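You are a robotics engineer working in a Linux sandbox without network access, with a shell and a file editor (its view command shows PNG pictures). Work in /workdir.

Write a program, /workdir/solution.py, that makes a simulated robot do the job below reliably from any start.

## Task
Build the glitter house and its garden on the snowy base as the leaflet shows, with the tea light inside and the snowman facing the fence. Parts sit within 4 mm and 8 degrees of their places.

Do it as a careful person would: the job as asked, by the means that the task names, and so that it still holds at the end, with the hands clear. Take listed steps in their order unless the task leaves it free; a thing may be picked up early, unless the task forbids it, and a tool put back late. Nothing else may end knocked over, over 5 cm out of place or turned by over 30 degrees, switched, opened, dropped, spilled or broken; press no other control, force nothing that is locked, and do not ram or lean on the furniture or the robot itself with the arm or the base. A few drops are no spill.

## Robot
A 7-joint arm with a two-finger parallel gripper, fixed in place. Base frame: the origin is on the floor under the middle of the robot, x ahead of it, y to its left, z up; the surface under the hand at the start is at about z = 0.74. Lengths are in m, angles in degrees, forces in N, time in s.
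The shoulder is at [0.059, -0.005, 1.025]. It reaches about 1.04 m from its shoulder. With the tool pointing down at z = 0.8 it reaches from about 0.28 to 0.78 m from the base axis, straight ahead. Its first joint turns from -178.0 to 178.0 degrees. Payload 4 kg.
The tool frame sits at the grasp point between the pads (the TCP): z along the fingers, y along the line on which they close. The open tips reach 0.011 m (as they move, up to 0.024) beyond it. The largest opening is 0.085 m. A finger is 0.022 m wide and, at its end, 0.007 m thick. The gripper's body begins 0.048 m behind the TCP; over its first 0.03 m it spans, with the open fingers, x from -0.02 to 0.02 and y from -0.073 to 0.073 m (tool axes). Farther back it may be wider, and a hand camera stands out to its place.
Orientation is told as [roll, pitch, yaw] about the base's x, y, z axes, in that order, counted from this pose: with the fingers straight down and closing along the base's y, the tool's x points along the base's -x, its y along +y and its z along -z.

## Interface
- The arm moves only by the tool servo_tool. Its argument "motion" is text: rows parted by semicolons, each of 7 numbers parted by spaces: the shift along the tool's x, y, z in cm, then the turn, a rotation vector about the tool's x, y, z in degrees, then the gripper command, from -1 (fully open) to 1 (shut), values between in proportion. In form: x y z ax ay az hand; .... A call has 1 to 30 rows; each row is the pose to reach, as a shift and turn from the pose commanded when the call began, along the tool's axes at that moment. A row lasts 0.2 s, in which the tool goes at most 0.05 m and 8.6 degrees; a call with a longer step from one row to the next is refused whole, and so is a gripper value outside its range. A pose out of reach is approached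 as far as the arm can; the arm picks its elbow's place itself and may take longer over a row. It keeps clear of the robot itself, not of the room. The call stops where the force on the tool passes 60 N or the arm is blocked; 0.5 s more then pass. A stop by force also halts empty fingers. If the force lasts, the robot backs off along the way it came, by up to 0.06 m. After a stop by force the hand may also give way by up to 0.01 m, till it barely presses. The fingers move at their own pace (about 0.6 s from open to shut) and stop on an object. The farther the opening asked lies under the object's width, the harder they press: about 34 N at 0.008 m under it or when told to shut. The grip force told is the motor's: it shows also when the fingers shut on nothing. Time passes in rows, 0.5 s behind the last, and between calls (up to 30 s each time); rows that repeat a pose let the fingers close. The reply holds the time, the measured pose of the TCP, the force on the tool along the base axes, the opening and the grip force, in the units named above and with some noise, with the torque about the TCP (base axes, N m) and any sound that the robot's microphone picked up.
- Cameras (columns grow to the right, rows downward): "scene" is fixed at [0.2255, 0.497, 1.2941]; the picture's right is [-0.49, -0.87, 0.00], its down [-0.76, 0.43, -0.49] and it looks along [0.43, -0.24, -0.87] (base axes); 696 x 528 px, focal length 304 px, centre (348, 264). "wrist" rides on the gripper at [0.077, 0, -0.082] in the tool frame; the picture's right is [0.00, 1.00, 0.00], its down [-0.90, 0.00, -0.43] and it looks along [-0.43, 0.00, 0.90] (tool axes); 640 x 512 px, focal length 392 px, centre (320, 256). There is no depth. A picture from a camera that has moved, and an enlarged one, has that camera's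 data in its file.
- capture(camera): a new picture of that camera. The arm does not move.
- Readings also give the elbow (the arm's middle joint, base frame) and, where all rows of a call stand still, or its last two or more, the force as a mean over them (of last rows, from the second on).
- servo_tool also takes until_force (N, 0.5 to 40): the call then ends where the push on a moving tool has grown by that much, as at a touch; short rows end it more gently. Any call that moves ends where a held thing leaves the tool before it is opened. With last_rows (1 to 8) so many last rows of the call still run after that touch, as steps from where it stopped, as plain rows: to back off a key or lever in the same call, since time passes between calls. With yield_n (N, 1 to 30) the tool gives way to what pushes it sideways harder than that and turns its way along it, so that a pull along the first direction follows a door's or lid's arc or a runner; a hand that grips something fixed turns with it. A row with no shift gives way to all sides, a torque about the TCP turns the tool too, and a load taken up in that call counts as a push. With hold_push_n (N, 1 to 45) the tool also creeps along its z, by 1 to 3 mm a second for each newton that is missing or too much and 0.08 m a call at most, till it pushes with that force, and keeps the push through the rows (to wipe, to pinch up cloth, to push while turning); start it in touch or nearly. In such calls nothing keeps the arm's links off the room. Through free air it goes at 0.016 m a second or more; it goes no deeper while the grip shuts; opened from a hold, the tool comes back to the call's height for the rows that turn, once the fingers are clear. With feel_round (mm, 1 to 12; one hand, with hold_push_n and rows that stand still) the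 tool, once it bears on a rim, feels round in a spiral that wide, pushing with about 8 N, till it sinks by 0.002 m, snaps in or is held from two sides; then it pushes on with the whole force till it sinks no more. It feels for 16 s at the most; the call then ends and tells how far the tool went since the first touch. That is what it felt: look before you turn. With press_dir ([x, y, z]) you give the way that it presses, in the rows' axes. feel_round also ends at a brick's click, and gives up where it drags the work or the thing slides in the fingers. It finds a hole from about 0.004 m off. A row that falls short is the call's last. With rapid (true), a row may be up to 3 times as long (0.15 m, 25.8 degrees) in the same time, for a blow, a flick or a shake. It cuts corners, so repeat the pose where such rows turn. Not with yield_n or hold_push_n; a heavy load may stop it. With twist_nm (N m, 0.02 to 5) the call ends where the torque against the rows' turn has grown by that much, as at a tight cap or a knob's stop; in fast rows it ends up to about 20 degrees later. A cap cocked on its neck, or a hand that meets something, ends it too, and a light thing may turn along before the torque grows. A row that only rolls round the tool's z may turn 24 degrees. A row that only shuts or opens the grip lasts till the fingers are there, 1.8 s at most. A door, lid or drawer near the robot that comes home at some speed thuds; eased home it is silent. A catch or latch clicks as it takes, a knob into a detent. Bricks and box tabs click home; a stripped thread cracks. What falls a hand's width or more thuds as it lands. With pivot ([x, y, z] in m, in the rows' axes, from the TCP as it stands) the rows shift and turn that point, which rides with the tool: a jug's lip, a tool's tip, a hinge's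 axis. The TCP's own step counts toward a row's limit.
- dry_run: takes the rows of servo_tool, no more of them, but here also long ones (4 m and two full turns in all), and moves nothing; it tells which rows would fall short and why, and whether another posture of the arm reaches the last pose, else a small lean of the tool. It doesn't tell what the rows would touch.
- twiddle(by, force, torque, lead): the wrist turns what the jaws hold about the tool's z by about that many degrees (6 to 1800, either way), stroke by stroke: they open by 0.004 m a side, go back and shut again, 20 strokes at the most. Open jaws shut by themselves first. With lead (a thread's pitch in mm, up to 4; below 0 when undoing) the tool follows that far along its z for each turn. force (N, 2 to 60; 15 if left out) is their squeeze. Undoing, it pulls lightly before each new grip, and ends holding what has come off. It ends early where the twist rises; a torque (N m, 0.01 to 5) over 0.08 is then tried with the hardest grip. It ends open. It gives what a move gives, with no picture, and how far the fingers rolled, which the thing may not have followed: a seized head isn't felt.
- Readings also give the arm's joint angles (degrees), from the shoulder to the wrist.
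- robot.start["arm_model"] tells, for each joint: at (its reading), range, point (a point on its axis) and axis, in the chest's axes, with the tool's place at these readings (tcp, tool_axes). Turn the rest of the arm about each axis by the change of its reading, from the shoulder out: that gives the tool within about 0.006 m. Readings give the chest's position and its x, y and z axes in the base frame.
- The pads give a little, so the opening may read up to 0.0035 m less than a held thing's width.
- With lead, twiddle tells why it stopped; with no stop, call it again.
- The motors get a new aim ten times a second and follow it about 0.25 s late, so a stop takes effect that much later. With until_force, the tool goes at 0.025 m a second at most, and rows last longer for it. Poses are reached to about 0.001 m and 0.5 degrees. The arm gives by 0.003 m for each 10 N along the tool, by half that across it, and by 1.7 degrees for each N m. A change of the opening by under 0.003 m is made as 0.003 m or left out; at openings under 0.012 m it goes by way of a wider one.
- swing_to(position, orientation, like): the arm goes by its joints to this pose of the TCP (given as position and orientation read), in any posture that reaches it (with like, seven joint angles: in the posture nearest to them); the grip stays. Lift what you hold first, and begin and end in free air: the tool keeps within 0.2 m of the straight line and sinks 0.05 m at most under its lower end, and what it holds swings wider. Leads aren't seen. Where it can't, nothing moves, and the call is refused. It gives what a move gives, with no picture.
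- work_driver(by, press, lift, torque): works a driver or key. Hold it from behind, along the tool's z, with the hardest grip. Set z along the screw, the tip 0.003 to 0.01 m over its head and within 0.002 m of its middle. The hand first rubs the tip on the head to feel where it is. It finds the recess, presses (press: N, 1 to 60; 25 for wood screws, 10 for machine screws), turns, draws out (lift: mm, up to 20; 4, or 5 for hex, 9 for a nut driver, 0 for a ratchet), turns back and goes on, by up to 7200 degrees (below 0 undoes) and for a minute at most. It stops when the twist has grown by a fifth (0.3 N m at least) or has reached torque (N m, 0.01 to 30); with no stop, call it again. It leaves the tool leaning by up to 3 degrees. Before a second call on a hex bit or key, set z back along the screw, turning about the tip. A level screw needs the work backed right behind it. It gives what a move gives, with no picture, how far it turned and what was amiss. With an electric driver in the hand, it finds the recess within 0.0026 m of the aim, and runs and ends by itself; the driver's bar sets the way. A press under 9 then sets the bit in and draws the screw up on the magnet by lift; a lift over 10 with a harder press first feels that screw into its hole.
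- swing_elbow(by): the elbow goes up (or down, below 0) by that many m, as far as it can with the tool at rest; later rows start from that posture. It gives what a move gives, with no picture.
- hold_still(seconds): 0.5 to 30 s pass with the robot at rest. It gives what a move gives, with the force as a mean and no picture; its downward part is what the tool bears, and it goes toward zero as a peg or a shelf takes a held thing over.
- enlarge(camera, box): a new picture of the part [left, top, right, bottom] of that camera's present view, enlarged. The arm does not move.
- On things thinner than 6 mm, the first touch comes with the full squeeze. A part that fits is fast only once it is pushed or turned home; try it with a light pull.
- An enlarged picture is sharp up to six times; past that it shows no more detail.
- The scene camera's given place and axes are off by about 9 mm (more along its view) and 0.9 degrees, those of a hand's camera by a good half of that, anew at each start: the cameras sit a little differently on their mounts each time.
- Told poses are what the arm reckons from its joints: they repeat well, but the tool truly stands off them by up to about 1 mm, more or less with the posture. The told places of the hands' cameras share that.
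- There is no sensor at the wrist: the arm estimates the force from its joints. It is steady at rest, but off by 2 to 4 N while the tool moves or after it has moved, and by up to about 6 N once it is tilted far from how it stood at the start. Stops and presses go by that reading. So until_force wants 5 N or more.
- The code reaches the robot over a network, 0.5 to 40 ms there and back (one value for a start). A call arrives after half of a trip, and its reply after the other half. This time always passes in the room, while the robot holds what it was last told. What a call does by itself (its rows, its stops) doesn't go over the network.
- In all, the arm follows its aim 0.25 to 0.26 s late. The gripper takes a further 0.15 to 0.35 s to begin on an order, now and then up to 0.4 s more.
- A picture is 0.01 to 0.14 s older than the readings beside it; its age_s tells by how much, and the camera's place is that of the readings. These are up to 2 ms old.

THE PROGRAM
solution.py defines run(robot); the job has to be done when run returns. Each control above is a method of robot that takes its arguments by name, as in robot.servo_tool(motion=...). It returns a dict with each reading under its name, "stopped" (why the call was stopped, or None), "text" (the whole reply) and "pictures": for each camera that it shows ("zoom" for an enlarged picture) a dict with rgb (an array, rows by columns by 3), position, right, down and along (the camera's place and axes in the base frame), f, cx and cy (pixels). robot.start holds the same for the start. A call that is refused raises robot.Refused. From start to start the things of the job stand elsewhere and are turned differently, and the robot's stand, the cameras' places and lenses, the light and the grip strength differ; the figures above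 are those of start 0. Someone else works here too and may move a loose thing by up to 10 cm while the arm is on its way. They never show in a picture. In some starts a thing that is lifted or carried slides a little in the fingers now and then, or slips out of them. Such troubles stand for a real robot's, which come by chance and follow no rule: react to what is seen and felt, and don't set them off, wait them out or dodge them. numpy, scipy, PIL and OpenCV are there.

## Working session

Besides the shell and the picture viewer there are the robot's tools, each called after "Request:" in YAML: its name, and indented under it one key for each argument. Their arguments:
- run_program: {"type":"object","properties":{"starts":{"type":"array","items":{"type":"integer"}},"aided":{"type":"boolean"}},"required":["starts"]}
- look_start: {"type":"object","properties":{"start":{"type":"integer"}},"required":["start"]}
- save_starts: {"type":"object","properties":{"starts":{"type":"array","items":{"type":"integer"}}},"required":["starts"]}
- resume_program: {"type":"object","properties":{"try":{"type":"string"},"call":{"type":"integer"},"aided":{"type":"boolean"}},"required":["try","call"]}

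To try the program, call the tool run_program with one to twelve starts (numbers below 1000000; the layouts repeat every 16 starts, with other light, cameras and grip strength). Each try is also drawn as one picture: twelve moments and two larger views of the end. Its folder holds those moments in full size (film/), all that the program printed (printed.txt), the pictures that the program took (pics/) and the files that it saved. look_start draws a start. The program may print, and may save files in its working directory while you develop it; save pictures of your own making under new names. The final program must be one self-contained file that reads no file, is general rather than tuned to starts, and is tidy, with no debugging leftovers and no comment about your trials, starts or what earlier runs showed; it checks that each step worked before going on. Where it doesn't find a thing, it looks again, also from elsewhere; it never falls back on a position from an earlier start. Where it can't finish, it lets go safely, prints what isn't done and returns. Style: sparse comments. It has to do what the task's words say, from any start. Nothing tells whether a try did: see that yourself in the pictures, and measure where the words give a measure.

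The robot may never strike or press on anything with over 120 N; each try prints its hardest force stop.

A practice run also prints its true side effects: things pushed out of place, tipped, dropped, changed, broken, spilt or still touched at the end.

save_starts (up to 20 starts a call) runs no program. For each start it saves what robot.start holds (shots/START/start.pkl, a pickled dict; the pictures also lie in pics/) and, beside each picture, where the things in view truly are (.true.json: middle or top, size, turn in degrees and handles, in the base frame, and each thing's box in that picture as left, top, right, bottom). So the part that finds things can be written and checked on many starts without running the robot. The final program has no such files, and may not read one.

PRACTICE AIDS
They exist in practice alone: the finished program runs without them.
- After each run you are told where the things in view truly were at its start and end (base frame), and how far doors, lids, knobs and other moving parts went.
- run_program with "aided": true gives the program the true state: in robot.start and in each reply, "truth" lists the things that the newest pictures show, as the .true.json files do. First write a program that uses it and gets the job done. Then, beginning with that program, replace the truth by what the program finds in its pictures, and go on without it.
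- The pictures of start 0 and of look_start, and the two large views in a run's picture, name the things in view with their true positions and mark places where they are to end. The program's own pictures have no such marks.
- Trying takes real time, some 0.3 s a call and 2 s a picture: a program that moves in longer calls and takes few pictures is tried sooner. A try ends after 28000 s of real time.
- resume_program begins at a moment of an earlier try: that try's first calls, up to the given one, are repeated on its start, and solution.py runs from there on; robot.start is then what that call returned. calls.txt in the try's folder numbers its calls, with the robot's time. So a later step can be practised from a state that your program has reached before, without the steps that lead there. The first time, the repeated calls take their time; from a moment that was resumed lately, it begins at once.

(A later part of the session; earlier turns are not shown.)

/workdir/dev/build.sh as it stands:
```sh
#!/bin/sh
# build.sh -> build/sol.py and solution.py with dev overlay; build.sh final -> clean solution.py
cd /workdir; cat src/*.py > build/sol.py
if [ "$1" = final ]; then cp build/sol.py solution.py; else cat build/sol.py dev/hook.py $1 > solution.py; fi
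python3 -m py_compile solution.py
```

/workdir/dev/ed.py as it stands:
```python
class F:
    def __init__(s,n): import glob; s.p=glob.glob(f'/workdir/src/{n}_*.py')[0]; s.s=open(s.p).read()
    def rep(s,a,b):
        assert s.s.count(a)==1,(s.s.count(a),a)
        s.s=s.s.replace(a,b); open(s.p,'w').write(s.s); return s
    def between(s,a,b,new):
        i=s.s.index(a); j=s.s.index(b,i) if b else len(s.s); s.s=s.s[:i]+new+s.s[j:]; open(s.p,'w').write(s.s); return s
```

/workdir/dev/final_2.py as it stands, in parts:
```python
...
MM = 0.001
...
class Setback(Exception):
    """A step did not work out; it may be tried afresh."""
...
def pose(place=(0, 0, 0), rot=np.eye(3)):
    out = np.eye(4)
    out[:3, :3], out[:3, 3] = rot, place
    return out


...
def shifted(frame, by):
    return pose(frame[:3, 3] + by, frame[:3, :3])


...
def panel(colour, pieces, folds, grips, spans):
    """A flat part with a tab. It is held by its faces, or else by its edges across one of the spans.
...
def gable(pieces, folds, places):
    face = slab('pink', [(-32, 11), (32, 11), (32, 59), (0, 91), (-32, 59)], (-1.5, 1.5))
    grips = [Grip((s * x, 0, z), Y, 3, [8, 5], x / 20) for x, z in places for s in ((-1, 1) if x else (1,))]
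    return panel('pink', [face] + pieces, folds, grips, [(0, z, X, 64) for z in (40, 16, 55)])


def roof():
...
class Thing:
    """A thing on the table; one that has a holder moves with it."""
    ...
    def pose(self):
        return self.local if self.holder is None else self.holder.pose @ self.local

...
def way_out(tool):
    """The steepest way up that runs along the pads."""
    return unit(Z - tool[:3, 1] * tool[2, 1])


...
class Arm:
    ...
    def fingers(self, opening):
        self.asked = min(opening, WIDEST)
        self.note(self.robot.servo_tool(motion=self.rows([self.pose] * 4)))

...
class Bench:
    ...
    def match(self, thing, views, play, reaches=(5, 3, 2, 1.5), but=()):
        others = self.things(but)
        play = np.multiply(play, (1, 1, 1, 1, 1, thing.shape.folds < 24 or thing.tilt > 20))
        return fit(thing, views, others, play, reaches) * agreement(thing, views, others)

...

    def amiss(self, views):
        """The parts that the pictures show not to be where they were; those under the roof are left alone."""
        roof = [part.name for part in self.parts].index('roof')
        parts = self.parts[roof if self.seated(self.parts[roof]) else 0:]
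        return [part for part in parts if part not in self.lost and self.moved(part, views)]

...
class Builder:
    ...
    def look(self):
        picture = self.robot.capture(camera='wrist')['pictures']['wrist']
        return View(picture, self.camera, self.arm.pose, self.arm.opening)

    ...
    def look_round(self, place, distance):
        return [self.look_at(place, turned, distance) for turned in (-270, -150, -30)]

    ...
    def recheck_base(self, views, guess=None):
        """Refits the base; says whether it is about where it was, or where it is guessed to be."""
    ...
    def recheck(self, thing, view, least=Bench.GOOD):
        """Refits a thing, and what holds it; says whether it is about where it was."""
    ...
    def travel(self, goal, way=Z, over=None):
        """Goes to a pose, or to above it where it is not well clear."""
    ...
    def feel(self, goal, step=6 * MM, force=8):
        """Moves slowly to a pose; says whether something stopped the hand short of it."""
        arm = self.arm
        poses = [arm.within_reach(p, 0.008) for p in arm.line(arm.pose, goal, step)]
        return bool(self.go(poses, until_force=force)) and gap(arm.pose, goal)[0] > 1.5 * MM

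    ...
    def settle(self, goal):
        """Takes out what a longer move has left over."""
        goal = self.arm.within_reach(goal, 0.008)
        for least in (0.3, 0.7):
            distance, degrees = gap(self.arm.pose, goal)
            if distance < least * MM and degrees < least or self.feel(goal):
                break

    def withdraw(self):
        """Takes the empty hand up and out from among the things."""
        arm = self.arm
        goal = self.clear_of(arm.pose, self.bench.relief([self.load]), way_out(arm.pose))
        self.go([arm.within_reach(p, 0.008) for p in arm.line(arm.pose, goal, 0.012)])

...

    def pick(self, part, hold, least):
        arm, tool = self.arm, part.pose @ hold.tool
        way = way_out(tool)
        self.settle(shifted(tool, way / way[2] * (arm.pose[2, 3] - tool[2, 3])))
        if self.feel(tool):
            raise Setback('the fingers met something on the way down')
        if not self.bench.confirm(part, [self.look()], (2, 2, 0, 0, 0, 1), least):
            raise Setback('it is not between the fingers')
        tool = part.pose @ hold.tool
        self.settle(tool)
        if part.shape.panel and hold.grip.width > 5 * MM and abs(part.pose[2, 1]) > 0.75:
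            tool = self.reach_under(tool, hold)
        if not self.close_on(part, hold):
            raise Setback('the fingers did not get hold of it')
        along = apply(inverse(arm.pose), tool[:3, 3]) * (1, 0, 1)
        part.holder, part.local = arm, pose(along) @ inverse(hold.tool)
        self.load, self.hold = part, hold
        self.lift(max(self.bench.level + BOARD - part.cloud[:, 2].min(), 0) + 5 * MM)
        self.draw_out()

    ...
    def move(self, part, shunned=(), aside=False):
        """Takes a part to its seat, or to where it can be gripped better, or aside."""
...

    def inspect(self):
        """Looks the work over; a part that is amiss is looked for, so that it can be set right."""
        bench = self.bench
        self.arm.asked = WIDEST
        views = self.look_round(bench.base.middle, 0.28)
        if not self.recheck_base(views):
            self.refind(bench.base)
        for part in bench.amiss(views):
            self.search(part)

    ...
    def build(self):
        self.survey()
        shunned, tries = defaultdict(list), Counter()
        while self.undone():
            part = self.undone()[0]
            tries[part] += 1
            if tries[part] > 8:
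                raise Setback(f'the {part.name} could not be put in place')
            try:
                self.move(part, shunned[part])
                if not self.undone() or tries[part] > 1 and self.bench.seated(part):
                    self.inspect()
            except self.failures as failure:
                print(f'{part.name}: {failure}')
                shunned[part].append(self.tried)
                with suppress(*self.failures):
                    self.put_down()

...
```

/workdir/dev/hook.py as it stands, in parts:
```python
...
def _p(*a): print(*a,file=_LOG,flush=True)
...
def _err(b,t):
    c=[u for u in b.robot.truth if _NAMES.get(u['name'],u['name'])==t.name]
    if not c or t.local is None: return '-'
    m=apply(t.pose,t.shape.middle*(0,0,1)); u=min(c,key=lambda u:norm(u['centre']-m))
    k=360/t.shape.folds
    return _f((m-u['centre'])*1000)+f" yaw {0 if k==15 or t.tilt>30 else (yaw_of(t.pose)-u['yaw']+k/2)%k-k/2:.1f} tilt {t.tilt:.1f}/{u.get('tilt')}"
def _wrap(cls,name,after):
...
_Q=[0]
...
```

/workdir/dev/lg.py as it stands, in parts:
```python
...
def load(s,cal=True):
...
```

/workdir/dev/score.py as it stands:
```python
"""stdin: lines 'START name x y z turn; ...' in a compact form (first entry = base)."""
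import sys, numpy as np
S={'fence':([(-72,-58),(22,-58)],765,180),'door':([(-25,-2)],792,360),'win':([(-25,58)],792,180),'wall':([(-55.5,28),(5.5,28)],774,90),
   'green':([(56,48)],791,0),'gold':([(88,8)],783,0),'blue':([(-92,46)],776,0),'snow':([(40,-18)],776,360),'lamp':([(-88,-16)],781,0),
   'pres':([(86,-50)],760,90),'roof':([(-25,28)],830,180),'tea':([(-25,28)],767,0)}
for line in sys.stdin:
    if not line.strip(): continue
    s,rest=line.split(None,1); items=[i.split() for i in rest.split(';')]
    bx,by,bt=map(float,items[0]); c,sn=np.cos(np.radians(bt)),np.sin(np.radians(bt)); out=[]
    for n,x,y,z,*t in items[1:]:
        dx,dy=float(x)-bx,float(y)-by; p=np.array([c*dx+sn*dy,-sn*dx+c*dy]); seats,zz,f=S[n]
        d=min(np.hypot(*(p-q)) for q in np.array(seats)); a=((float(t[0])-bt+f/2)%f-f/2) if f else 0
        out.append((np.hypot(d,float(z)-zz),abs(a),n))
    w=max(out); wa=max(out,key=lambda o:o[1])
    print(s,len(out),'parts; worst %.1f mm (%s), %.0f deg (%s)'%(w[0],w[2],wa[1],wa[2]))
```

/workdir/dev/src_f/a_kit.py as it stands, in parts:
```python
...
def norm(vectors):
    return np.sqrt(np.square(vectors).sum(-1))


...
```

```bash
cd /workdir/dev && python3 score.py <<'E'
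316 350 395 133; fence 378 451 765 133; fence 442 382 765 -48; wall 326 381 774 -137; green 277 404 791; gold 285 454 783; blue 379 297 776; snow 336 437 776 131; lamp 422 342 781; pres 329 493 760 -137; roof 347 358 830 -47
317 418 423 -46; fence 392 366 765 -46; fence 326 434 765 -46; wall 400 482 774 -136; door 399 439 792 -46; green 491 416 791; gold 485 365 783; blue 387 521 776; snow 433 381 776 -45; lamp 345 475 781; pres 442 326 760 44; roof 421 460 830 -47
318 414 371 -45; fence 388 314 765 -45; fence 322 381 765 -45; wall 394 430 774 -135; door 394 388 792 -45; green 487 365 791; gold 481 315 783; blue 381 468 776; snow 429 330 776 -45; lamp 340 422 781; pres 439 274 760 135; roof 417 410 830 -46
319 560 478 -38; fence 542 419 765 -38; fence 468 476 765 -38; wall 534 533 774 -128; door 540 491 792 -38; green 634 481 791; gold 635 430 783; blue 516 570 776; snow 581 439 776 -40; lamp 481 519 781; pres 597 385 760 142; roof 558 515 830 142
320 491 458 -41; fence 469 400 765 -41; fence 399 462 765 -41; wall 467 515 774 -131; door 471 473 792 -41; green 564 457 791; gold 563 406 783; blue 452 553 776; snow 510 418 776 -40; lamp 414 504 781; pres 523 364 760 49; roof 491 496 830 -41
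321 406 317 -136; fence 350 343 765 -136; fence 418 409 765 -136; door 423 336 792 -136; green 399 243 791; gold 348 250 783; blue 505 347 776; snow 365 302 776 -135; lamp 459 390 781; pres 310 294 760 -136; roof 444 314 830 -136
E
ls ../runs/033_start316 ../runs/033_start316/film; ls ../runs/033_start316/pics | wc -l; cat ../runs/033_start316/pics/$(ls ../runs/033_start316/pics | grep json | sed -n 30p)
```

```text
316 10 parts; worst 1.5 mm (pres), 2 deg (snow)
317 11 parts; worst 1.0 mm (fence), 1 deg (snow)
318 11 parts; worst 1.8 mm (roof), 1 deg (roof)
319 11 parts; worst 1.3 mm (wall), 2 deg (snow)
320 11 parts; worst 0.9 mm (green), 1 deg (snow)
321 10 parts; worst 1.2 mm (blue), 1 deg (snow)
../runs/033_start316:
calls.txt
film
film.png
pics
printed.txt
solution.py

../runs/033_start316/film:
00_0s.png
01_57s.png
02_86s.png
03_127s.png
04_164s.png
05_235s.png
06_297s.png
07_414s.png
08_517s.png
09_716s.png
10_838s.png
11_947s.png
304
{"position": [0.4524, 0.4151, 0.9109], "right": [0.6841, -0.7294, 0.001], "down": [-0.5944, -0.5566, 0.5805], "along": [-0.4228, -0.3977, -0.8143], "f": 392.2, "cx": 320.0, "cy": 256.0, "age_s": 0.024}
```

View /workdir/runs/033_start316/film.png

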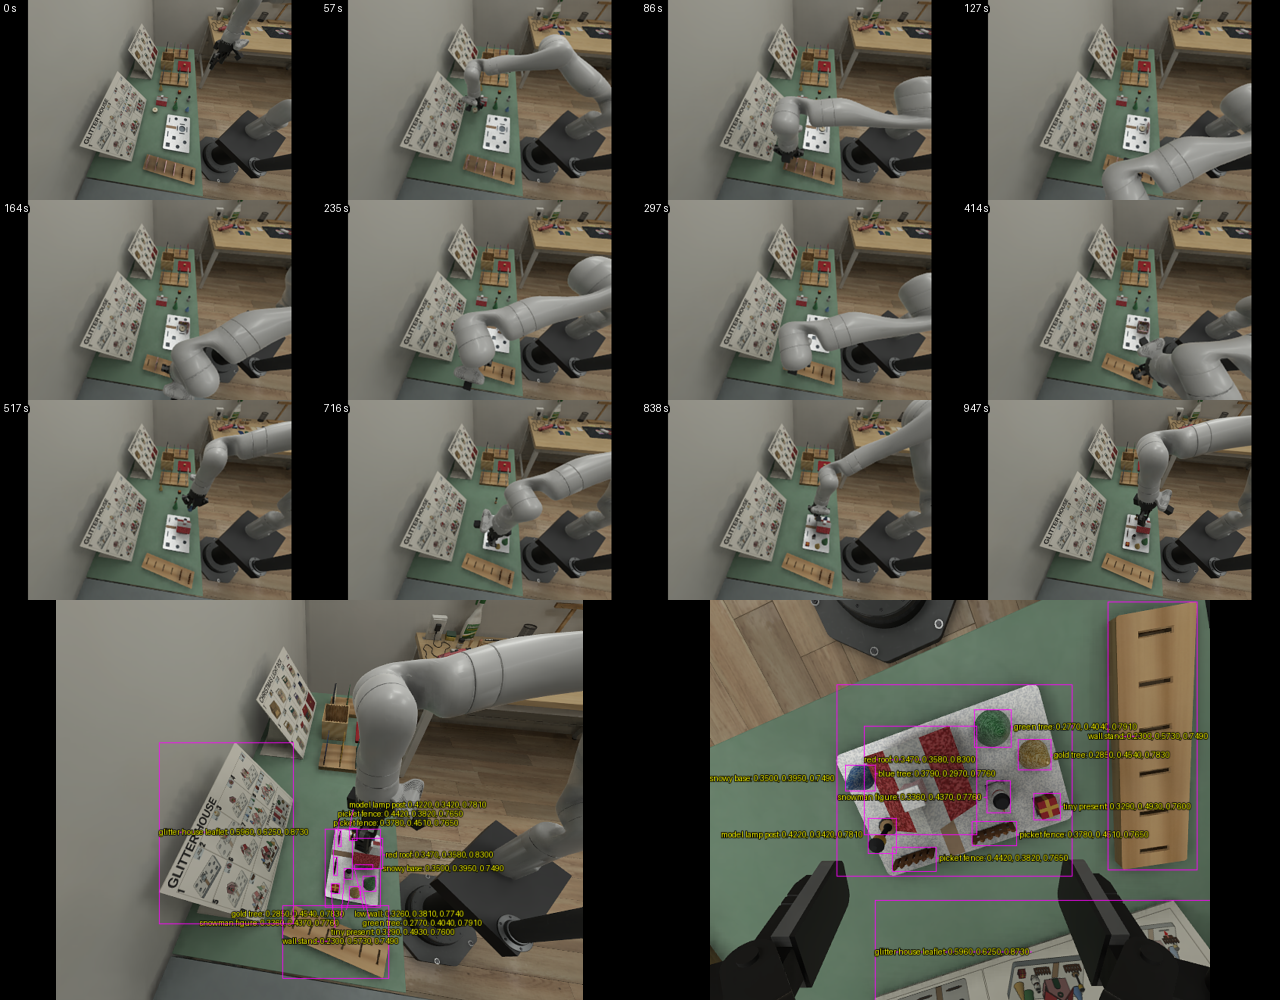

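```bash
cd /workdir/dev && cat > open_house.py <<'E'
import sys,glob,json,numpy as np,cv2
tiles=[]
for line in sys.stdin:
    s,bx,by,bt=line.split(); d=glob.glob(f'/workdir/runs/*_start{s}')[-1]; a=np.radians(float(bt))
    R=np.array([[np.cos(a),-np.sin(a),0],[np.sin(a),np.cos(a),0],[0,0,1]]); c=np.array([float(bx),float(by),775])/1e3+R@(-.025,.028,0)
    best=None
    for f in sorted(glob.glob(d+'/pics/*_wrist.json'),key=lambda f:int(f.split('/')[-1].split('_')[0])):
        j=json.load(open(f)); v=c-j['position']; z=v@j['along']
        if not 0<z<.36: continue
        u,w=j['cx']+j['f']*(v@j['right'])/z,j['cy']+j['f']*(v@j['down'])/z; h=j['f']*.075/z
        if not(60<u<580 and 60<w<420): continue
        im=cv2.resize(cv2.getRectSubPix(cv2.imread(f[:-4]+'png'),(int(2*h),)*2,(u,w)),(320,320),interpolation=cv2.INTER_CUBIC); b,g,r=im[80:240,80:240].astype(int).transpose(2,0,1)
        if ((r>1.9*g)&(r>1.7*b)&(r>50)).mean()>.13 and best is not None and int(f.split('/')[-1].split('_')[0])>130: break
        best=im
    cv2.putText(best,s,(4,22),0,.8,(0,255,255),2); tiles.append(best)
tiles+=[tiles[0]*0]*(-len(tiles)%4)
cv2.imwrite('/workdir/pics/open_house.png',np.vstack([np.hstack(tiles[i:i+4]) for i in range(0,len(tiles),4)]))
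E
python3 open_house.py <<'E'
310 488 465 -31
311 435 452 -30
312 311 339 36
313 583 162 -2
314 334 512 -43
315 505 473 -29
316 350 395 133
317 418 423 -46
318 414 371 -45
319 560 478 -38
320 491 458 -41
321 406 317 -136
E
```

```text
(no output)
```

View /workdir/pics/open_house.png

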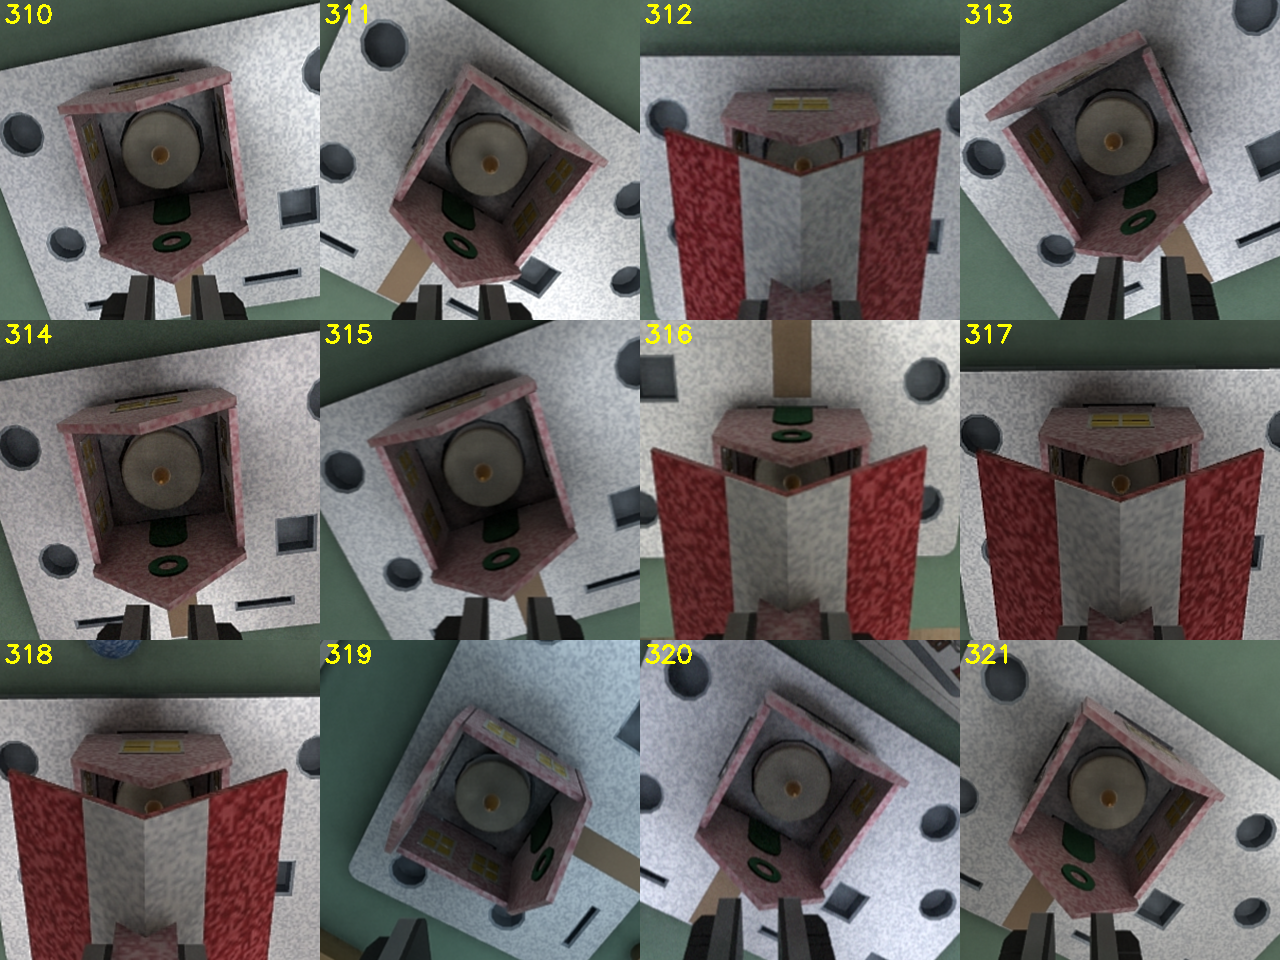

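```bash
cd /workdir/dev && grep -n -i "slot\|socket" ../src/a_kit.py | cut -c1-160; cat > lean.py <<'E'
import pickle,glob,numpy as np
out=[]
for f in sorted(glob.glob('/workdir/runs/0[23]*/calls.pkl')):
    C=pickle.load(open(f,'rb')); last={}
    for n,k,r,T,t in C:
        b=[u for u in T or [] if u['name']=='snowy base']
        for u in T or []:
            if 'gable' in u['name'] and b:
                a=np.radians(b[0]['yaw']); d=(np.array(u['centre'])-b[0]['centre'])*1e3; p=np.array([np.cos(a)*d[0]+np.sin(a)*d[1],-np.sin(a)*d[0]+np.cos(a)*d[1],d[2]])
                e=p-(-25,58 if 'window' in u['name'] else -2,43); last[u['name']]=(round(float(np.linalg.norm(e)),1),e.round(1).tolist(),u['tilt'],u['name'],f.split('/')[-2],n)
    out+=[v for v in last.values() if v[0]<12]
out.sort(reverse=True); print(len(out)); [print(o) for o in out[:10]]
E
python3 lean.py
```

```text
5:set into their sockets by feel, and checked. What has moved, tipped or dropped is looked
23:DEPTH = 11 * MM  # of sockets and slots
309:RACK_SLOTS = [pose((0, y * MM, BOARD - DEPTH)) for y in range(-115, 116, 46)]
313:# The leaflet's steps: part, socket (x, y, turn) on the base, and the side from which to come in.
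333:def seat_of(name, socket):
334:    x, y, yaw = socket
339:    """Outlines of the sockets' mouths and of the path."""
409:        """Whether it is at a goal, as nearly as pictures tell; no socket keeps the roof in place."""
104
(6.6, [4.2, -4.1, 3.0], 8, 'door gable', '023_start227', 1393)
(3.9, [0.6, 3.8, 1.0], 5, 'window gable', '023_start224', 926)
(3.9, [0.3, 3.7, 1.0], 4, 'window gable', '028_start250', 373)
(3.8, [-0.1, 3.8, 0.0], 5, 'window gable', '024_start225', 683)
(3.7, [0.3, 3.7, 0.0], 5, 'window gable', '022_start234', 403)
(3.3, [1.0, 3.0, 1.0], 4, 'window gable', '024_start227', 653)
(3.3, [1.0, 3.0, 1.0], 3, 'window gable', '020_start211', 411)
(2.3, [0.8, 1.9, 1.0], 2, 'window gable', '022_start230', 371)
(1.6, [-1.1, 0.4, 1.0], 0, 'door gable', '024_start236', 1035)
(1.5, [0.2, -1.1, 1.0], 1, 'door gable', '025_start229', 692)
```

```bash
cd /workdir/dev && cat > lean2.py <<'E'
import pickle,glob,sys,re,numpy as np
for run in sys.argv[1:]:
    d=glob.glob(f'/workdir/runs/{run}*')[0]; C=pickle.load(open(d+'/calls.pkl','rb')); prev=None; out=[]
    heads=[(int(m[2]),m[1]) for m in re.finditer(r'^([a-z ]+) #(\d+) t=',open(d+'/dev.txt').read(),re.M)]
    for n,k,r,T,t in C:
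        b=[u for u in T or [] if u['name']=='snowy base']; g=[u for u in T or [] if u['name']=='window gable']
        if not(b and g): continue
        a=np.radians(b[0]['yaw']); R=np.array([[np.cos(a),np.sin(a),0],[-np.sin(a),np.cos(a),0],[0,0,1]]); e=R@(np.array(g[0]['centre'])-b[0]['centre'])*1e3-(-25,58,43)
        if np.linalg.norm(e)<10 and (prev is None or abs(g[0]['tilt']-prev)>=2):
            prev=g[0]['tilt']; h=[x for x in heads if x[0]<=n][-1]
            out.append(f"#{n}({h[1]}+{n-h[0]},{k[:3]}) y{e[1]:.1f} z{e[2]:.0f} t{prev}"+(f" tool{(R@(np.array(r['position'])-b[0]['centre'])*1e3).round().astype(int).tolist()} open{r['opening']*1e3:.0f}" if r['position'] else ''))
    print(run,'; '.join(out))
E
python3 lean2.py 023_start224 028_start250 024_start225 022_start234 024_start227 020_start211 022_start230 028_start248 028_start249; sed -n 236,262p ../src/a_kit.py; sed -n 300,345p ../src/a_kit.py; sed -n 400,419p ../src/a_kit.py
```

```text
023_start224 #57(window gable+14,ser) y2.8 z8 t16 tool[-30, 58, 102] open14; #80(window gable+37,ser) y0.8 z7 t13 tool[-19, 60, 101] open3; #120(window gable+77,ser) y-0.3 z0 t0 tool[-17, 58, 100] open11; #201(low wall+10,ser) y3.3 z1 t5 tool[6, 4, 162] open14
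028_start250 #55(window gable+14,ser) y0.9 z8 t0 tool[-17, 59, 92] open3; #60(window gable+19,ser) y-1.0 z1 t2 tool[-18, 58, 85] open11; #82(low wall+16,ser) y0.4 z0 t0 tool[-55, 3, 76] open3; #232(green tree+15,ser) y3.0 z1 t4 tool[55, 48, 61] open23
024_start225 #60(window gable+16,ser) y0.2 z1 t0 tool[-25, 59, 93] open14; #170(low wall+11,ser) y3.8 z0 t5 tool[6, 4, 140] open14
022_start234 #54(window gable+14,ser) y0.2 z1 t0 tool[-15, 58, 86] open3; #77(low wall+15,ser) y2.3 z1 t4 tool[-55, 4, 85] open3; #79(low wall+17,ser) y0.9 z1 t0 tool[-55, 4, 80] open3; #81(low wall+19,ser) y3.7 z1 t5 tool[-55, 3, 78] open3
024_start227 #141(window gable+13,ser) y0.2 z1 t0 tool[-26, 59, 88] open3; #267(low wall+13,ser) y3.0 z1 t5 tool[3, 5, 93] open14
020_start211 #85(window gable+15,ser) y-0.5 z1 t0 tool[-26, 58, 90] open3; #87(window gable+17,ser) y-1.9 z1 t3 tool[-26, 58, 90] open11; #88(window gable+18,ser) y0.2 z1 t1 tool[-26, 58, 129] open11; #139(low wall+15,ser) y2.3 z1 t3 tool[6, 30, 76] open3
022_start230 #52(window gable+14,ser) y0.6 z8 t0 tool[-24, 54, 57] open64; #332(fence+15,ser) y1.9 z1 t3 tool[-72, -58, 35] open48
028_start248 #58(window gable+15,ser) y-0.4 z1 t0 tool[-24, 58, 88] open3
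028_start249 #58(window gable+14,ser) y1.2 z9 t1 tool[-18, 59, 100] open3

def window(x, z, half_x, half_z):
    return box('yellow', (x - half_x, x + half_x), (-1.7, 1.7), (z - half_z, z + half_z))


def gable(pieces, folds, places):
    face = slab('pink', [(-32, 11), (32, 11), (32, 59), (0, 91), (-32, 59)], (-1.5, 1.5))
    grips = [Grip((s * x, 0, z), Y, 3, [8, 5], x / 20) for x, z in places for s in ((-1, 1) if x else (1,))]
    return panel('pink', [face] + pieces, folds, grips, [(0, z, X, 64) for z in (40, 16, 55)])


def roof():
    pieces = [box('pink', (-8, 8), (-8, 8), (42, 66.5)), box('snow', (-8.3, 8.3), (-8.3, 8.3), (66.5, 68))]
    for s in (-1, 1):
        pieces.append(slab('red', [(0, 42), (0, 45.5), (42 * s, 3.5), (42 * s, 0)], (-39, 39)))
        pieces.append(slab('snow', [(0, 45.5), (0, 46.1), (16 * s, 30.1), (16 * s, 29.5)], (-39, 39)))
    by_chimney = [Grip((0, 0, 59), axis, 16, [10, 6, 2, -2]) for axis in (X, Y)]
    by_slope = [Grip((32 * s, y, 11.7), unit(s * X + Z), 2.5, [5], 4) for s in (-1, 1) for y in (-28, 0, 28)]
    return Shape(pieces, 2, by_chimney + by_slope + [Grip((0, 0, 38), Y, 78, [10, 6], 4)])


def snowman():
    nose = Piece('carrot', [(0, -14.2, 45)] + [(x, -8.3, z) for x, z in circle(1.7, 8, (0, 45))])
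    pieces = [box('grey', (-9, 9), (-9, 9), (0, 13)), ball('snow', 12.2, 24.5), ball('snow', 8.8, 43.5),
              lathe('red', (8, 34.5), (8, 38)), lathe('black', (8.4, 50.5), (8.4, 52)),
              lathe('black', (6, 52), (6, 61)), nose]
    axes = [turn(Z, degrees) @ X for degrees in range(0, 180, 15)]
    'snowman': snowman(),
    'lamp post': Shape([lathe('wood', (9, 0), (9, 14.5)), lathe('black', (5, 14.5), (3, 20)),
                        lathe('black', (3, 20), (3, 51)), lathe('yellow', (7, 51), (7, 64)),
                        lathe('black', (7.9, 64), (1.5, 70))], 24,
                       [Grip((0, 0, 60), Y, 15.6, [10, 5, 3]), Grip((0, 0, 64), Y, 15.6, [5, 2], 2)]
                       + by_end(6, 18) + by_end(35, 6), spacing=2),
    'fence': fence(),
}
RACK = Shape([board('wood', 37.5, 135, 4)], 2, spacing=5)
RACK_SLOTS = [pose((0, y * MM, BOARD - DEPTH)) for y in range(-115, 116, 46)]
RACKED = ['fence', 'fence', 'low wall', 'low wall', 'door gable', 'window gable']
LEAFLET = leaflet()

# The leaflet's steps: part, socket (x, y, turn) on the base, and the side from which to come in.
STEPS = [
    ('tea light', (-25, 28, 0), (0, 0)),
    ('window gable', (-25, 58, 0), (0, 0)),
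    ('low wall', (-55.5, 28, 90), (0, -4)),
    ('low wall', (5.5, 28, 90), (0, -4)),
    ('door gable', (-25, -2, 0), (0, -4)),
    ('roof', (-25, 28, 0), (0, 0)),
    ('blue tree', (-92, 46, 0), (0, 0)),
    ('gold tree', (88, 8, 0), (0, 0)),
    ('green tree', (56, 48, 0), (0, 0)),
    ('present', (86, -50, 0), (0, 0)),
    ('snowman', (40, -18, 0), (0, 0)),
    ('lamp post', (-88, -16, 0), (0, 0)),
    ('fence', (-72, -58, 0), (0, 0)),
    ('fence', (22, -58, 0), (0, 0)),
]
ROOF_SEAT = BOARD + 38 * MM


def seat_of(name, socket):
    x, y, yaw = socket
    return spin(yaw, (x * MM, y * MM, ROOF_SEAT if name == 'roof' else BOARD - DEPTH))


def base_marks():
    """Outlines of the sockets' mouths and of the path."""
    def oblong(half_x, half_y):
        return np.array([(-half_x, -half_y), (half_x, -half_y), (half_x, half_y), (-half_x, half_y)])

    marks = [('path', oblong(9, 33) + (-25, -42))]
    for name, (x, y, yaw), _ in STEPS:
        if SHAPES[name].panel:

    def off(self, goal):
        """Distance and angle from a goal, or from the nearest pose that looks the same."""
        distance = norm(self.middle - apply(goal, self.shape.middle))
        if self.shape.folds == 24:
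            return distance, angle(self.pose[:3, 2], goal[:3, 2])
        return distance, min(gap(self.pose, twin)[1] for twin in self.shape.twins(goal))

    def at(self, goal):
        """Whether it is at a goal, as nearly as pictures tell; no socket keeps the roof in place."""
        distance, degrees = self.off(goal)
        return distance < (2.5 if self.name == 'roof' else 3.5) * MM and degrees < 7


class Spot(Thing):
    """A place to set a part. It comes down `side` mm off the place until it is just over it."""

    def __init__(self, local, holder=None, cost=0.0, side=(0, 0)):
        super().__init__('spot', None, local, holder)
        self.cost, self.side = cost, np.r_[side, 0] * MM
```

```bash
cd /workdir/dev && grep -n -A34 "^def fit(" ../src/d_match.py; grep -n "gable(" ../src/a_kit.py | cut -c1-200; grep -n -A3 "gable': " ../src/a_kit.py | cut -c1-160; grep -n -A4 "def tilt" ../src/a_kit.py
```

```text
100:def fit(thing, views, others, play, reaches, about=None):
101-    """Moves the thing onto its borders in the pictures; returns the share of them that agree.
102-
103-    `play` is how far it may be off along and about the axes of `about`, in mm and degrees.
104-    """
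105-    start, about = thing.pose, pose(thing.middle) if about is None else about
106-    play, x = np.r_[play, 0.5], np.zeros(7)
107-
108-    def placed(x):
109-        return about @ pose(x[:3] * play[:3] * MM, turn(x[3:6] * play[3:6], 1)) @ inverse(about) @ start
110-
111-    for reach in reaches:
112-        slopes, misses, weights, scales = [], [], [], []
113-        for view in views:
114-            points, normals, colours = outline(view, thing, others)
115-            if len(points) < 8:
116-                continue
117-            pixel = np.median(norm(apply(thing.pose, points) - view.eye)) / view.f / MM
118-            pixels = view.project(apply(thing.pose, points))
119-            offsets, sure = find_borders(view, pixels, normals, colours, int(max(reach / pixel, 3)))
120-            moved = [view.project(apply(placed(x + 0.01 * e), points)) for e in np.eye(7)[:6]]
121-            slopes.append(np.c_[(100 * (moved - pixels) * normals).sum(2).T, np.full(len(sure), play[6])])
122-            misses.append(offsets - x[6] * play[6])
123-            weights.append(sure * 25 / (len(sure) + 50) / (0.4 ** 2 + (0.25 / pixel) ** 2))
124-            scales.append(np.c_[np.full(len(sure), max(reach / pixel / 3, 0.8)), sure, np.full(len(sure), pixel)])
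125-        if not slopes:
126-            return 0.0
127-        slopes, misses, weights = np.vstack(slopes), np.hstack(misses), np.hstack(weights)
128-        (scale, sure, pixel), change = np.vstack(scales).T, np.zeros(7)
129-        for widen in (3, 2, 1, 1, 1):
130-            w = weights / (1 + ((misses - slopes @ change) / (widen * scale)) ** 2)
131-            change = np.linalg.solve(slopes.T * w @ slopes + np.eye(7), slopes.T * w @ misses - x)
132-        x += change
133-        thing.put(placed(x), thing.holder)
134-    return np.sum((sure > 0.25) & (abs(misses - slopes @ change) < 0.9 + 0.4 / pixel)) / (len(sure) + 6)
241:def gable(pieces, folds, places):
284:    'window gable': gable([window(0, 39, 11.3, 11)], 2, [(0, 74), (12, 70), (21, 60)]),
285:    'door gable': gable([slab('dark green', circle(8.3, 16, (0, 64)), (-2.2, 2.2)),
284:    'window gable': gable([window(0, 39, 11.3, 11)], 2, [(0, 74), (12, 70), (21, 60)]),
285:    'door gable': gable([slab('dark green', circle(8.3, 16, (0, 64)), (-2.2, 2.2)),
286-                         slab('dark green', [(-9.5, 11), (9.5, 11), *circle(9.5, 16, (0, 34.5))], (-2, 2))], 1,
287-                        [(0, 82), (12, 76), (22, 58)]),
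288-    'low wall': panel('pink', [box('pink', (-27.5, 27.5), (-1.5, 1.5), (11, 55)),
394:    def tilt(self):
395-        return angle(self.pose[:3, 2], Z)
396-
397-    @property
398-    def cloud(self):
```

```bash
cd /workdir/dev && rm -rf src_g && cp -r ../src src_g && python3 - <<'E'
from ed import F
F('e').rep('''    def amiss(self, views):''','''    def lean(self, panel, views):
        """By how many degrees a panel is seen to lean in its slot."""
        trial = Thing(panel.name, panel.shape, panel.pose)
        likely = self.match(trial, views, (2, 2, 0.5, 3, 3, 0.7), (8, 6, 4, 3, 2, 2), but=[panel])
        return trial.tilt if likely > 0.3 else 0

    def amiss(self, views):''')
g=F('g')
g.rep('''    def pick(self, part, hold, least):
        arm, tool = self.arm, part.pose @ hold.tool
        way = way_out(tool)
        self.settle(shifted(tool, way / way[2] * (arm.pose[2, 3] - tool[2, 3])))
        if self.feel(tool):
            raise Setback('the fingers met something on the way down')
''','''    def descend(self, tool):
        way = way_out(tool)
        self.settle(shifted(tool, way / way[2] * (self.arm.pose[2, 3] - tool[2, 3])))
        if self.feel(tool):
            raise Setback('the fingers met something on the way down')

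    def pick(self, part, hold, least):
        arm = self.arm
        self.descend(part.pose @ hold.tool)
''')
g.rep('''    def inspect(self):''','''    def nudge(self, panel):
        """Sets a leaning panel upright by nearly closing the fingers round its top."""
        arm, plan = self.arm, self.planner.plan(panel)
        if plan is None or plan[0].grip.width > 5 * MM:
            return
        hold, arm.asked = plan[0], 26 * MM
        tool = panel.pose @ hold.tool
        self.travel(tool, way_out(tool), over=panel.holder)
        if self.recheck(panel.holder, self.look()):
            self.descend(panel.pose @ hold.tool)
            arm.fingers(hold.grip.width + 2 * MM)
            arm.fingers(hold.opening)
            self.withdraw()

    def straighten(self):
        """Makes sure that the gables stand upright, ready for the roof."""
        gables = [part for part in self.bench.parts if part.name.endswith('gable')]
        for _ in range(2):
            views = self.look_round(np.mean([gable.middle for gable in gables], axis=0), 0.22)
            seen = self.recheck_base(views)
            leaning = [gable for gable in gables if seen and self.bench.lean(gable, views) > 2.5]
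            if not leaning:
                return
            self.nudge(leaning[0])

    def inspect(self):''')
g.rep('''                self.move(part, shunned[part])
''','''                if part.name == 'roof' and tries[part] == 1:
                    self.straighten()
                self.move(part, shunned[part])
''')
open('tip.py','w').write('''
# tips a gable over in its slot before straighten(), and stops once the roof is on
_wrap(Bench,'lean',lambda s,o,t,p,*a:_p(f'   lean {p.name} {o:.1f} q {_Q[0]:.2f}',_err(_B[0],p)))
_wrap(Builder,'nudge',lambda s,o,t,p:_p(f'   nudged {p.name} #{s.robot.n}',_err(s,p)))
_str=Builder.straighten
def _tip(s):
    k=int(s.robot.start['pictures']['wrist']['rgb'].astype(int).sum())%4; a=s.arm
    for g,way in [[(1,1)],[(1,1)],[(4,-1)],[(1,1),(4,-1)]][k]:
        g=s.bench.parts[g]; h=s.planner.plan(g)[0]; t=g.pose@h.tool; a.asked=.026
        s.travel(t,way_out(t),over=g.holder); s.descend(t); a.fingers(.012); s.feel(shifted(t,s.bench.base.pose[:3,1]*way*.009),.002); a.fingers(.022); s.withdraw(); _p('TIPPED',g.name)
    _str(s); _SKIP.extend(s.bench.parts[6:])
Builder.straighten=_tip
''')
E
cd .. && dev/build.sh dev/tip.py
```

```text
(no output)
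```

Request:
run_program:
  starts: [264,265,268,271,273]
  aided: true

```text
start 264: the program ran to its end; ended at 395 s after 219 calls; force stops 0; side effects: none; picture: runs/034_start264/film.png
truly, at the start (base frame, m): snowy base middle [0.309, 0.338, 0.749], turned 36.0 degrees; picket fence middle [0.124, 0.437, 0.765], turned -57.0 degrees; picket fence middle [0.163, 0.462, 0.765], turned -57.0 degrees; low wall middle [0.202, 0.487, 0.774], turned -57.0 degrees; low wall middle [0.24, 0.512, 0.774], turned -57.0 degrees; door gable middle [0.279, 0.537, 0.792], turned -57.0 degrees; window gable middle [0.317, 0.562, 0.792], turned -57.0 degrees; battery tea light middle [0.507, 0.348, 0.76], turned 154.0 degrees; green tree middle [0.4, 0.21, 0.785], turned -97.0 degrees; gold tree middle [0.349, 0.127, 0.777], turned -123.0 degrees; blue tree middle [0.532, 0.289, 0.77], turned -6.0 degrees; snowman figure middle [0.494, 0.241, 0.77], turned 105.0 degrees; model lamp post middle [0.488, 0.093, 0.775], turned -78.0 degrees; tiny present middle [0.495, 0.14, 0.754], turned 130.0 degrees; red roof middle [0.622, 0.193, 0.774], turned -139.0 degrees; wall stand middle [0.221, 0.499, 0.749], turned -57.0 degrees
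truly, at the end (base frame, m): snowy base middle [0.31, 0.339, 0.749], turned 36.0 degrees; picket fence middle [0.124, 0.437, 0.765], turned -57.0 degrees; picket fence middle [0.163, 0.462, 0.765], turned -57.0 degrees; low wall middle [0.248, 0.329, 0.774], turned -54.0 degrees; window gable middle [0.255, 0.371, 0.792], turned 36.0 degrees; green tree middle [0.4, 0.21, 0.785], turned -97.0 degrees; gold tree middle [0.349, 0.127, 0.777], turned -123.0 degrees; blue tree middle [0.532, 0.289, 0.77], turned -6.0 degrees; snowman figure middle [0.494, 0.241, 0.77], turned 105.0 degrees; model lamp post middle [0.488, 0.093, 0.775], turned -78.0 degrees; tiny present middle [0.495, 0.14, 0.754], turned 130.0 degrees; red roof middle [0.272, 0.347, 0.83], turned -144.0 degrees; wall stand middle [0.221, 0.499, 0.749], turned -57.0 degrees; glitter house leaflet middle [0.575, 0.515, 0.873], turned -46.0 degrees
The house and its garden are built.

start 265: the program ran to its end; ended at 388 s after 218 calls; force stops 0; side effects: none; picture: runs/034_start265/film.png
truly, at the start (base frame, m): snowy base middle [0.585, 0.162, 0.749], turned -2.0 degrees; picket fence middle [0.479, 0.326, 0.765], turned -80.0 degrees; picket fence middle [0.524, 0.334, 0.765], turned -80.0 degrees; low wall middle [0.569, 0.342, 0.774], turned -80.0 degrees; low wall middle [0.615, 0.35, 0.774], turned -80.0 degrees; door gable middle [0.66, 0.359, 0.792], turned -80.0 degrees; window gable middle [0.705, 0.367, 0.792], turned -80.0 degrees; battery tea light middle [0.564, -0.141, 0.76], turned -1.0 degrees; green tree middle [0.525, -0.206, 0.785], turned -41.0 degrees; gold tree middle [0.555, -0.028, 0.777], turned 115.0 degrees; blue tree middle [0.653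, -0.212, 0.77], turned -36.0 degrees; snowman figure middle [0.654, -0.128, 0.77], turned -36.0 degrees; model lamp post middle [0.659, -0.033, 0.775], turned 170.0 degrees; tiny present middle [0.44, -0.211, 0.754], turned 52.0 degrees; red roof middle [0.752, -0.162, 0.774], turned -77.0 degrees; white snowman panel middle [0.473, -0.33, 0.793], turned -90.0 degrees
truly, at the end (base frame, m): snowy base middle [0.584, 0.162, 0.749], turned -2.0 degrees; picket fence middle [0.48, 0.326, 0.765], turned -80.0 degrees; picket fence middle [0.525, 0.334, 0.765], turned -80.0 degrees; window gable middle [0.561, 0.221, 0.792], turned -2.0 degrees; green tree middle [0.525, -0.206, 0.785], turned -41.0 degrees; gold tree middle [0.555, -0.028, 0.777], turned 115.0 degrees; blue tree middle [0.653, -0.212, 0.77], turned -36.0 degrees; snowman figure middle [0.654, -0.128, 0.77], turned -36.0 degrees; model lamp post middle [0.659, -0.033, 0.775], turned 170.0 degrees; tiny present middle [0.44, -0.211, 0.754], turned 52.0 degrees; red roof middle [0.561, 0.191, 0.83], turned 178.0 degrees; wall stand middle [0.593, 0.346, 0.749], turned -80.0 degrees; glitter house leaflet middle [0.854, 0.143, 0.873], turned -91.0 degrees
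The house and its garden are built.

start 268: the program ran to its end; ended at 377 s after 208 calls; force stops 0; side effects: none; picture: runs/034_start268/film.png
truly, at the start (base frame, m): snowy base middle [0.349, 0.395, 0.749], turned 133.0 degrees; picket fence middle [0.138, 0.492, 0.765], turned -52.0 degrees; picket fence middle [0.174, 0.521, 0.765], turned -52.0 degrees; low wall middle [0.21, 0.549, 0.774], turned -52.0 degrees; low wall middle [0.246, 0.577, 0.774], turned -52.0 degrees; door gable middle [0.283, 0.606, 0.792], turned -52.0 degrees; window gable middle [0.319, 0.634, 0.792], turned -52.0 degrees; battery tea light middle [0.56, 0.415, 0.76], turned -54.0 degrees; green tree middle [0.49, 0.287, 0.785], turned 60.0 degrees; gold tree middle [0.687, 0.265, 0.777], turned 152.0 degrees; blue tree middle [0.425, 0.234, 0.77], turned -42.0 degrees; snowman figure middle [0.482, 0.163, 0.77], turned -4.0 degrees; model lamp post middle [0.524, 0.251, 0.775], turned 68.0 degrees; tiny present middle [0.577, 0.165, 0.754], turned 157.0 degrees; red roof middle [0.598, 0.323, 0.774], turned -48.0 degrees; wall stand middle [0.228, 0.563, 0.749], turned -52.0 degrees
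truly, at the end (base frame, m): snowy base middle [0.349, 0.395, 0.749], turned 133.0 degrees; picket fence middle [0.138, 0.493, 0.765], turned -52.0 degrees; picket fence middle [0.174, 0.521, 0.765], turned -52.0 degrees; low wall middle [0.325, 0.38, 0.774], turned -137.0 degrees; green tree middle [0.49, 0.287, 0.785], turned 60.0 degrees; gold tree middle [0.687, 0.265, 0.777], turned 152.0 degrees; blue tree middle [0.425, 0.234, 0.77], turned -42.0 degrees; snowman figure middle [0.482, 0.163, 0.77], turned -4.0 degrees; model lamp post middle [0.524, 0.251, 0.775], turned 68.0 degrees; tiny present middle [0.577, 0.165, 0.754], turned 157.0 degrees; red roof middle [0.347, 0.358, 0.83], turned -47.0 degrees; wall stand middle [0.229, 0.563, 0.749], turned -52.0 degrees; glitter house leaflet middle [0.597, 0.625, 0.873], turned -45.0 degrees
The house and its garden are built.

start 271: the program ran to its end; ended at 656 s after 377 calls; force stops 0; side effects: none; picture: runs/034_start271/film.png
truly, at the start (base frame, m): snowy base middle [0.561, 0.477, 0.749], turned -38.0 degrees; picket fence middle [0.29, 0.518, 0.765], turned -46.0 degrees; picket fence middle [0.324, 0.55, 0.765], turned -46.0 degrees; low wall middle [0.357, 0.582, 0.774], turned -46.0 degrees; low wall middle [0.39, 0.614, 0.774], turned -46.0 degrees; door gable middle [0.423, 0.646, 0.792], turned -46.0 degrees; window gable middle [0.456, 0.678, 0.792], turned -46.0 degrees; battery tea light middle [0.591, 0.276, 0.76], turned 132.0 degrees; green tree middle [0.745, 0.387, 0.785], turned -78.0 degrees; gold tree middle [0.677, 0.321, 0.777], turned 82.0 degrees; blue tree middle [0.667, 0.242, 0.77], turned -151.0 degrees; snowman figure middle [0.479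, 0.272, 0.77], turned 15.0 degrees; model lamp post middle [0.431, 0.434, 0.775], turned 118.0 degrees; tiny present middle [0.469, 0.346, 0.754], turned 153.0 degrees; red roof middle [0.628, 0.147, 0.774], turned 61.0 degrees; white snowman panel middle [0.78, 0.031, 0.793], turned -45.0 degrees
truly, at the end (base frame, m): snowy base middle [0.561, 0.477, 0.749], turned -38.0 degrees; picket fence middle [0.543, 0.418, 0.765], turned -38.0 degrees; picket fence middle [0.469, 0.476, 0.765], turned -39.0 degrees; door gable middle [0.54, 0.492, 0.792], turned -38.0 degrees; green tree middle [0.634, 0.481, 0.791], turned -26.0 degrees; gold tree middle [0.635, 0.43, 0.783], turned 104.0 degrees; blue tree middle [0.517, 0.57, 0.776], turned -144.0 degrees; snowman figure middle [0.581, 0.438, 0.776], turned -40.0 degrees; model lamp post middle [0.481, 0.519, 0.781], turned 80.0 degrees; tiny present middle [0.598, 0.385, 0.76], turned 142.0 degrees; red roof middle [0.558, 0.515, 0.83], turned 142.0 degrees; glitter house leaflet middle [0.717, 0.633, 0.873], turned -48.0 degrees; wall stand middle [0.374, 0.598, 0.749], turned -46.0 degrees
roof: the fingers met something on the way down
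The house and its garden are built.

start 273: the program ran to its end; ended at 398 s after 217 calls; force stops 0; side effects: none; picture: runs/034_start273/film.png
truly, at the start (base frame, m): snowy base middle [0.406, 0.317, 0.749], turned -136.0 degrees; picket fence middle [0.174, 0.416, 0.765], turned -57.0 degrees; picket fence middle [0.212, 0.441, 0.765], turned -57.0 degrees; low wall middle [0.251, 0.466, 0.774], turned -57.0 degrees; low wall middle [0.289, 0.491, 0.774], turned -57.0 degrees; door gable middle [0.328, 0.516, 0.792], turned -57.0 degrees; window gable middle [0.367, 0.541, 0.792], turned -57.0 degrees; battery tea light middle [0.668, 0.085, 0.76], turned 32.0 degrees; green tree middle [0.524, 0.428, 0.785], turned 0.0 degrees; gold tree middle [0.695, 0.201, 0.777], turned 126.0 degrees; blue tree middle [0.601, 0.16, 0.77], turned 142.0 degrees; snowman figure middle [0.454, 0.172, 0.77], turned 3.0 degrees; model lamp post middle [0.511, 0.166, 0.775], turned 71.0 degrees; tiny present middle [0.568, 0.097, 0.754], turned -59.0 degrees; red roof middle [0.6, 0.267, 0.774], turned 45.0 degrees; wall stand middle [0.27, 0.478, 0.749], turned -57.0 degrees
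truly, at the end (base frame, m): snowy base middle [0.406, 0.318, 0.749], turned -136.0 degrees; picket fence middle [0.174, 0.416, 0.765], turned -57.0 degrees; picket fence middle [0.212, 0.441, 0.765], turned -57.0 degrees; low wall middle [0.422, 0.294, 0.774], turned -46.0 degrees; window gable middle [0.464, 0.293, 0.792], turned -137.0 degrees; green tree middle [0.524, 0.428, 0.785], turned 0.0 degrees; gold tree middle [0.695, 0.201, 0.777], turned 126.0 degrees; blue tree middle [0.601, 0.16, 0.77], turned 142.0 degrees; snowman figure middle [0.454, 0.172, 0.77], turned 3.0 degrees; model lamp post middle [0.511, 0.166, 0.775], turned 71.0 degrees; tiny present middle [0.568, 0.097, 0.754], turned -59.0 degrees; red roof middle [0.443, 0.315, 0.83], turned -136.0 degrees; wall stand middle [0.27, 0.478, 0.749], turned -57.0 degrees; glitter house leaflet middle [0.631, 0.525, 0.873], turned -45.0 degrees
The house and its garden are built.
```

```bash
cd /workdir/runs && for d in 034*; do echo == $d; sed -n '/TIPPED/,$p' $d/dev.txt | grep -v "load #\|close \|touch" | cut -c1-120 | head -24; done
```

```text
== 034_start264
TIPPED door gable
   lean window gable 0.5 q 0.79 [0.4 -0.7 0.5] yaw 0.3 tilt 0.0/0
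   lean door gable 5.0 q 0.78 [-1.1 1.9 -0.5] yaw 0.3 tilt 0.0/5
   nudged door gable #154 [0.9 0.0 0.5] yaw 0.3 tilt 0.0/0
   lean window gable 0.8 q 0.75 [0.6 -0.7 0.5] yaw 0.3 tilt 0.0/0
   lean door gable 0.6 q 0.77 [1.1 0.0 0.5] yaw 0.3 tilt 0.0/0
roof #165 t=294 q 0.89 lean 0  to seat [0.3 -0.8 0.0] yaw -0.1 tilt 0.0/0
   in #182 lean 1 off 0.5 0.2
   sits True q 0.89 [1.3 -0.8 0.0] yaw 0.3 tilt 0.0/0
   amiss ['fence']
     find fence #206 0s 0.77 [0.4 -0.9 0.0] yaw -0.1 tilt 0.0/0
     find fence #217 0s 0.84 [0.4 -0.9 0.0] yaw -0.1 tilt 0.0/0
   search #217 cpu 2 q 0.84 at [-45 186 25] [0.4 -0.9 0.0] yaw -0.1 tilt 0.0/0
inspected #217
end #219 sim 395s real 351s cpu 51s
== 034_start265
TIPPED window gable
TIPPED door gable
   lean window gable 4.9 q 0.82 [0.4 -3.3 -1.5] yaw -0.1 tilt 0.0/5
   lean door gable 4.8 q 0.74 [-0.8 2.8 -1.5] yaw -0.1 tilt 0.0/5
   nudged window gable #167 [0.1 -0.3 -0.5] yaw 0.1 tilt 0.0/0
   lean window gable 0.5 q 0.76 [0.3 -0.1 -0.5] yaw -0.1 tilt 0.0/0
   lean door gable 5.0 q 0.76 [-0.9 2.9 -1.5] yaw -0.1 tilt 0.0/5
   nudged door gable #183 [-1.0 -0.2 -0.5] yaw 0.0 tilt 0.0/0
roof #186 t=337 q 0.95 lean 10  to seat [-0.0 -0.1 -1.0] yaw -0.3 tilt 0.0/0
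   in #203 lean 11 off 0.7 0.3
   sits True q 0.91 [-0.9 -0.6 -1.0] yaw -0.1 tilt 0.0/0
inspected #216
end #218 sim 388s real 346s cpu 49s
== 034_start268
TIPPED window gable
   lean window gable 4.7 q 0.73 [2.2 1.5 -0.5] yaw 0.3 tilt 0.0/4
   lean door gable 0.3 q 0.79 [-0.1 -0.4 0.5] yaw 1.3 tilt 0.0/0
   nudged window gable #158 [-1.0 -1.4 -0.5] yaw 0.3 tilt 0.0/2
   lean window gable 0.8 q 0.64 [1.2 -0.6 -0.5] yaw 0.2 tilt 0.0/1
   lean door gable 0.4 q 0.79 [-0.1 -0.5 0.5] yaw 1.2 tilt 0.0/0
roof #172 t=320 q 0.93 lean 0  to seat [-0.1 -0.4 -0.0] yaw -0.1 tilt 0.0/0
   in #190 lean 0 off 0.5 0.3
   sits True q 0.90 [-1.0 -0.8 -0.0] yaw 0.3 tilt 0.0/0
inspected #206
end #208 sim 378s real 345s cpu 49s
== 034_start271
== 034_start273
TIPPED window gable
   lean window gable 4.1 q 0.82 [-1.6 2.8 -0.2] yaw -0.4 tilt 0.0/4
   lean door gable 0.5 q 0.70 [0.0 1.2 0.8] yaw 0.6 tilt 0.0/0
   nudged window gable #173 [0.1 0.7 -0.2] yaw 0.6 tilt 0.0/0
   lean window gable 0.4 q 0.75 [0.4 0.9 -0.2] yaw 0.6 tilt 0.0/0
   lean door gable 0.4 q 0.67 [-0.0 1.3 0.8] yaw 0.6 tilt 0.0/0
roof #184 t=343 q 0.87 lean 0  to seat [0.1 1.2 0.3] yaw 0.2 tilt 0.0/0
   in #201 lean 0 off 0.6 0.6
   sits True q 0.88 [0.8 0.4 0.3] yaw -0.4 tilt 0.0/0
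inspected #215
end #217 sim 398s real 373s cpu 50s
```

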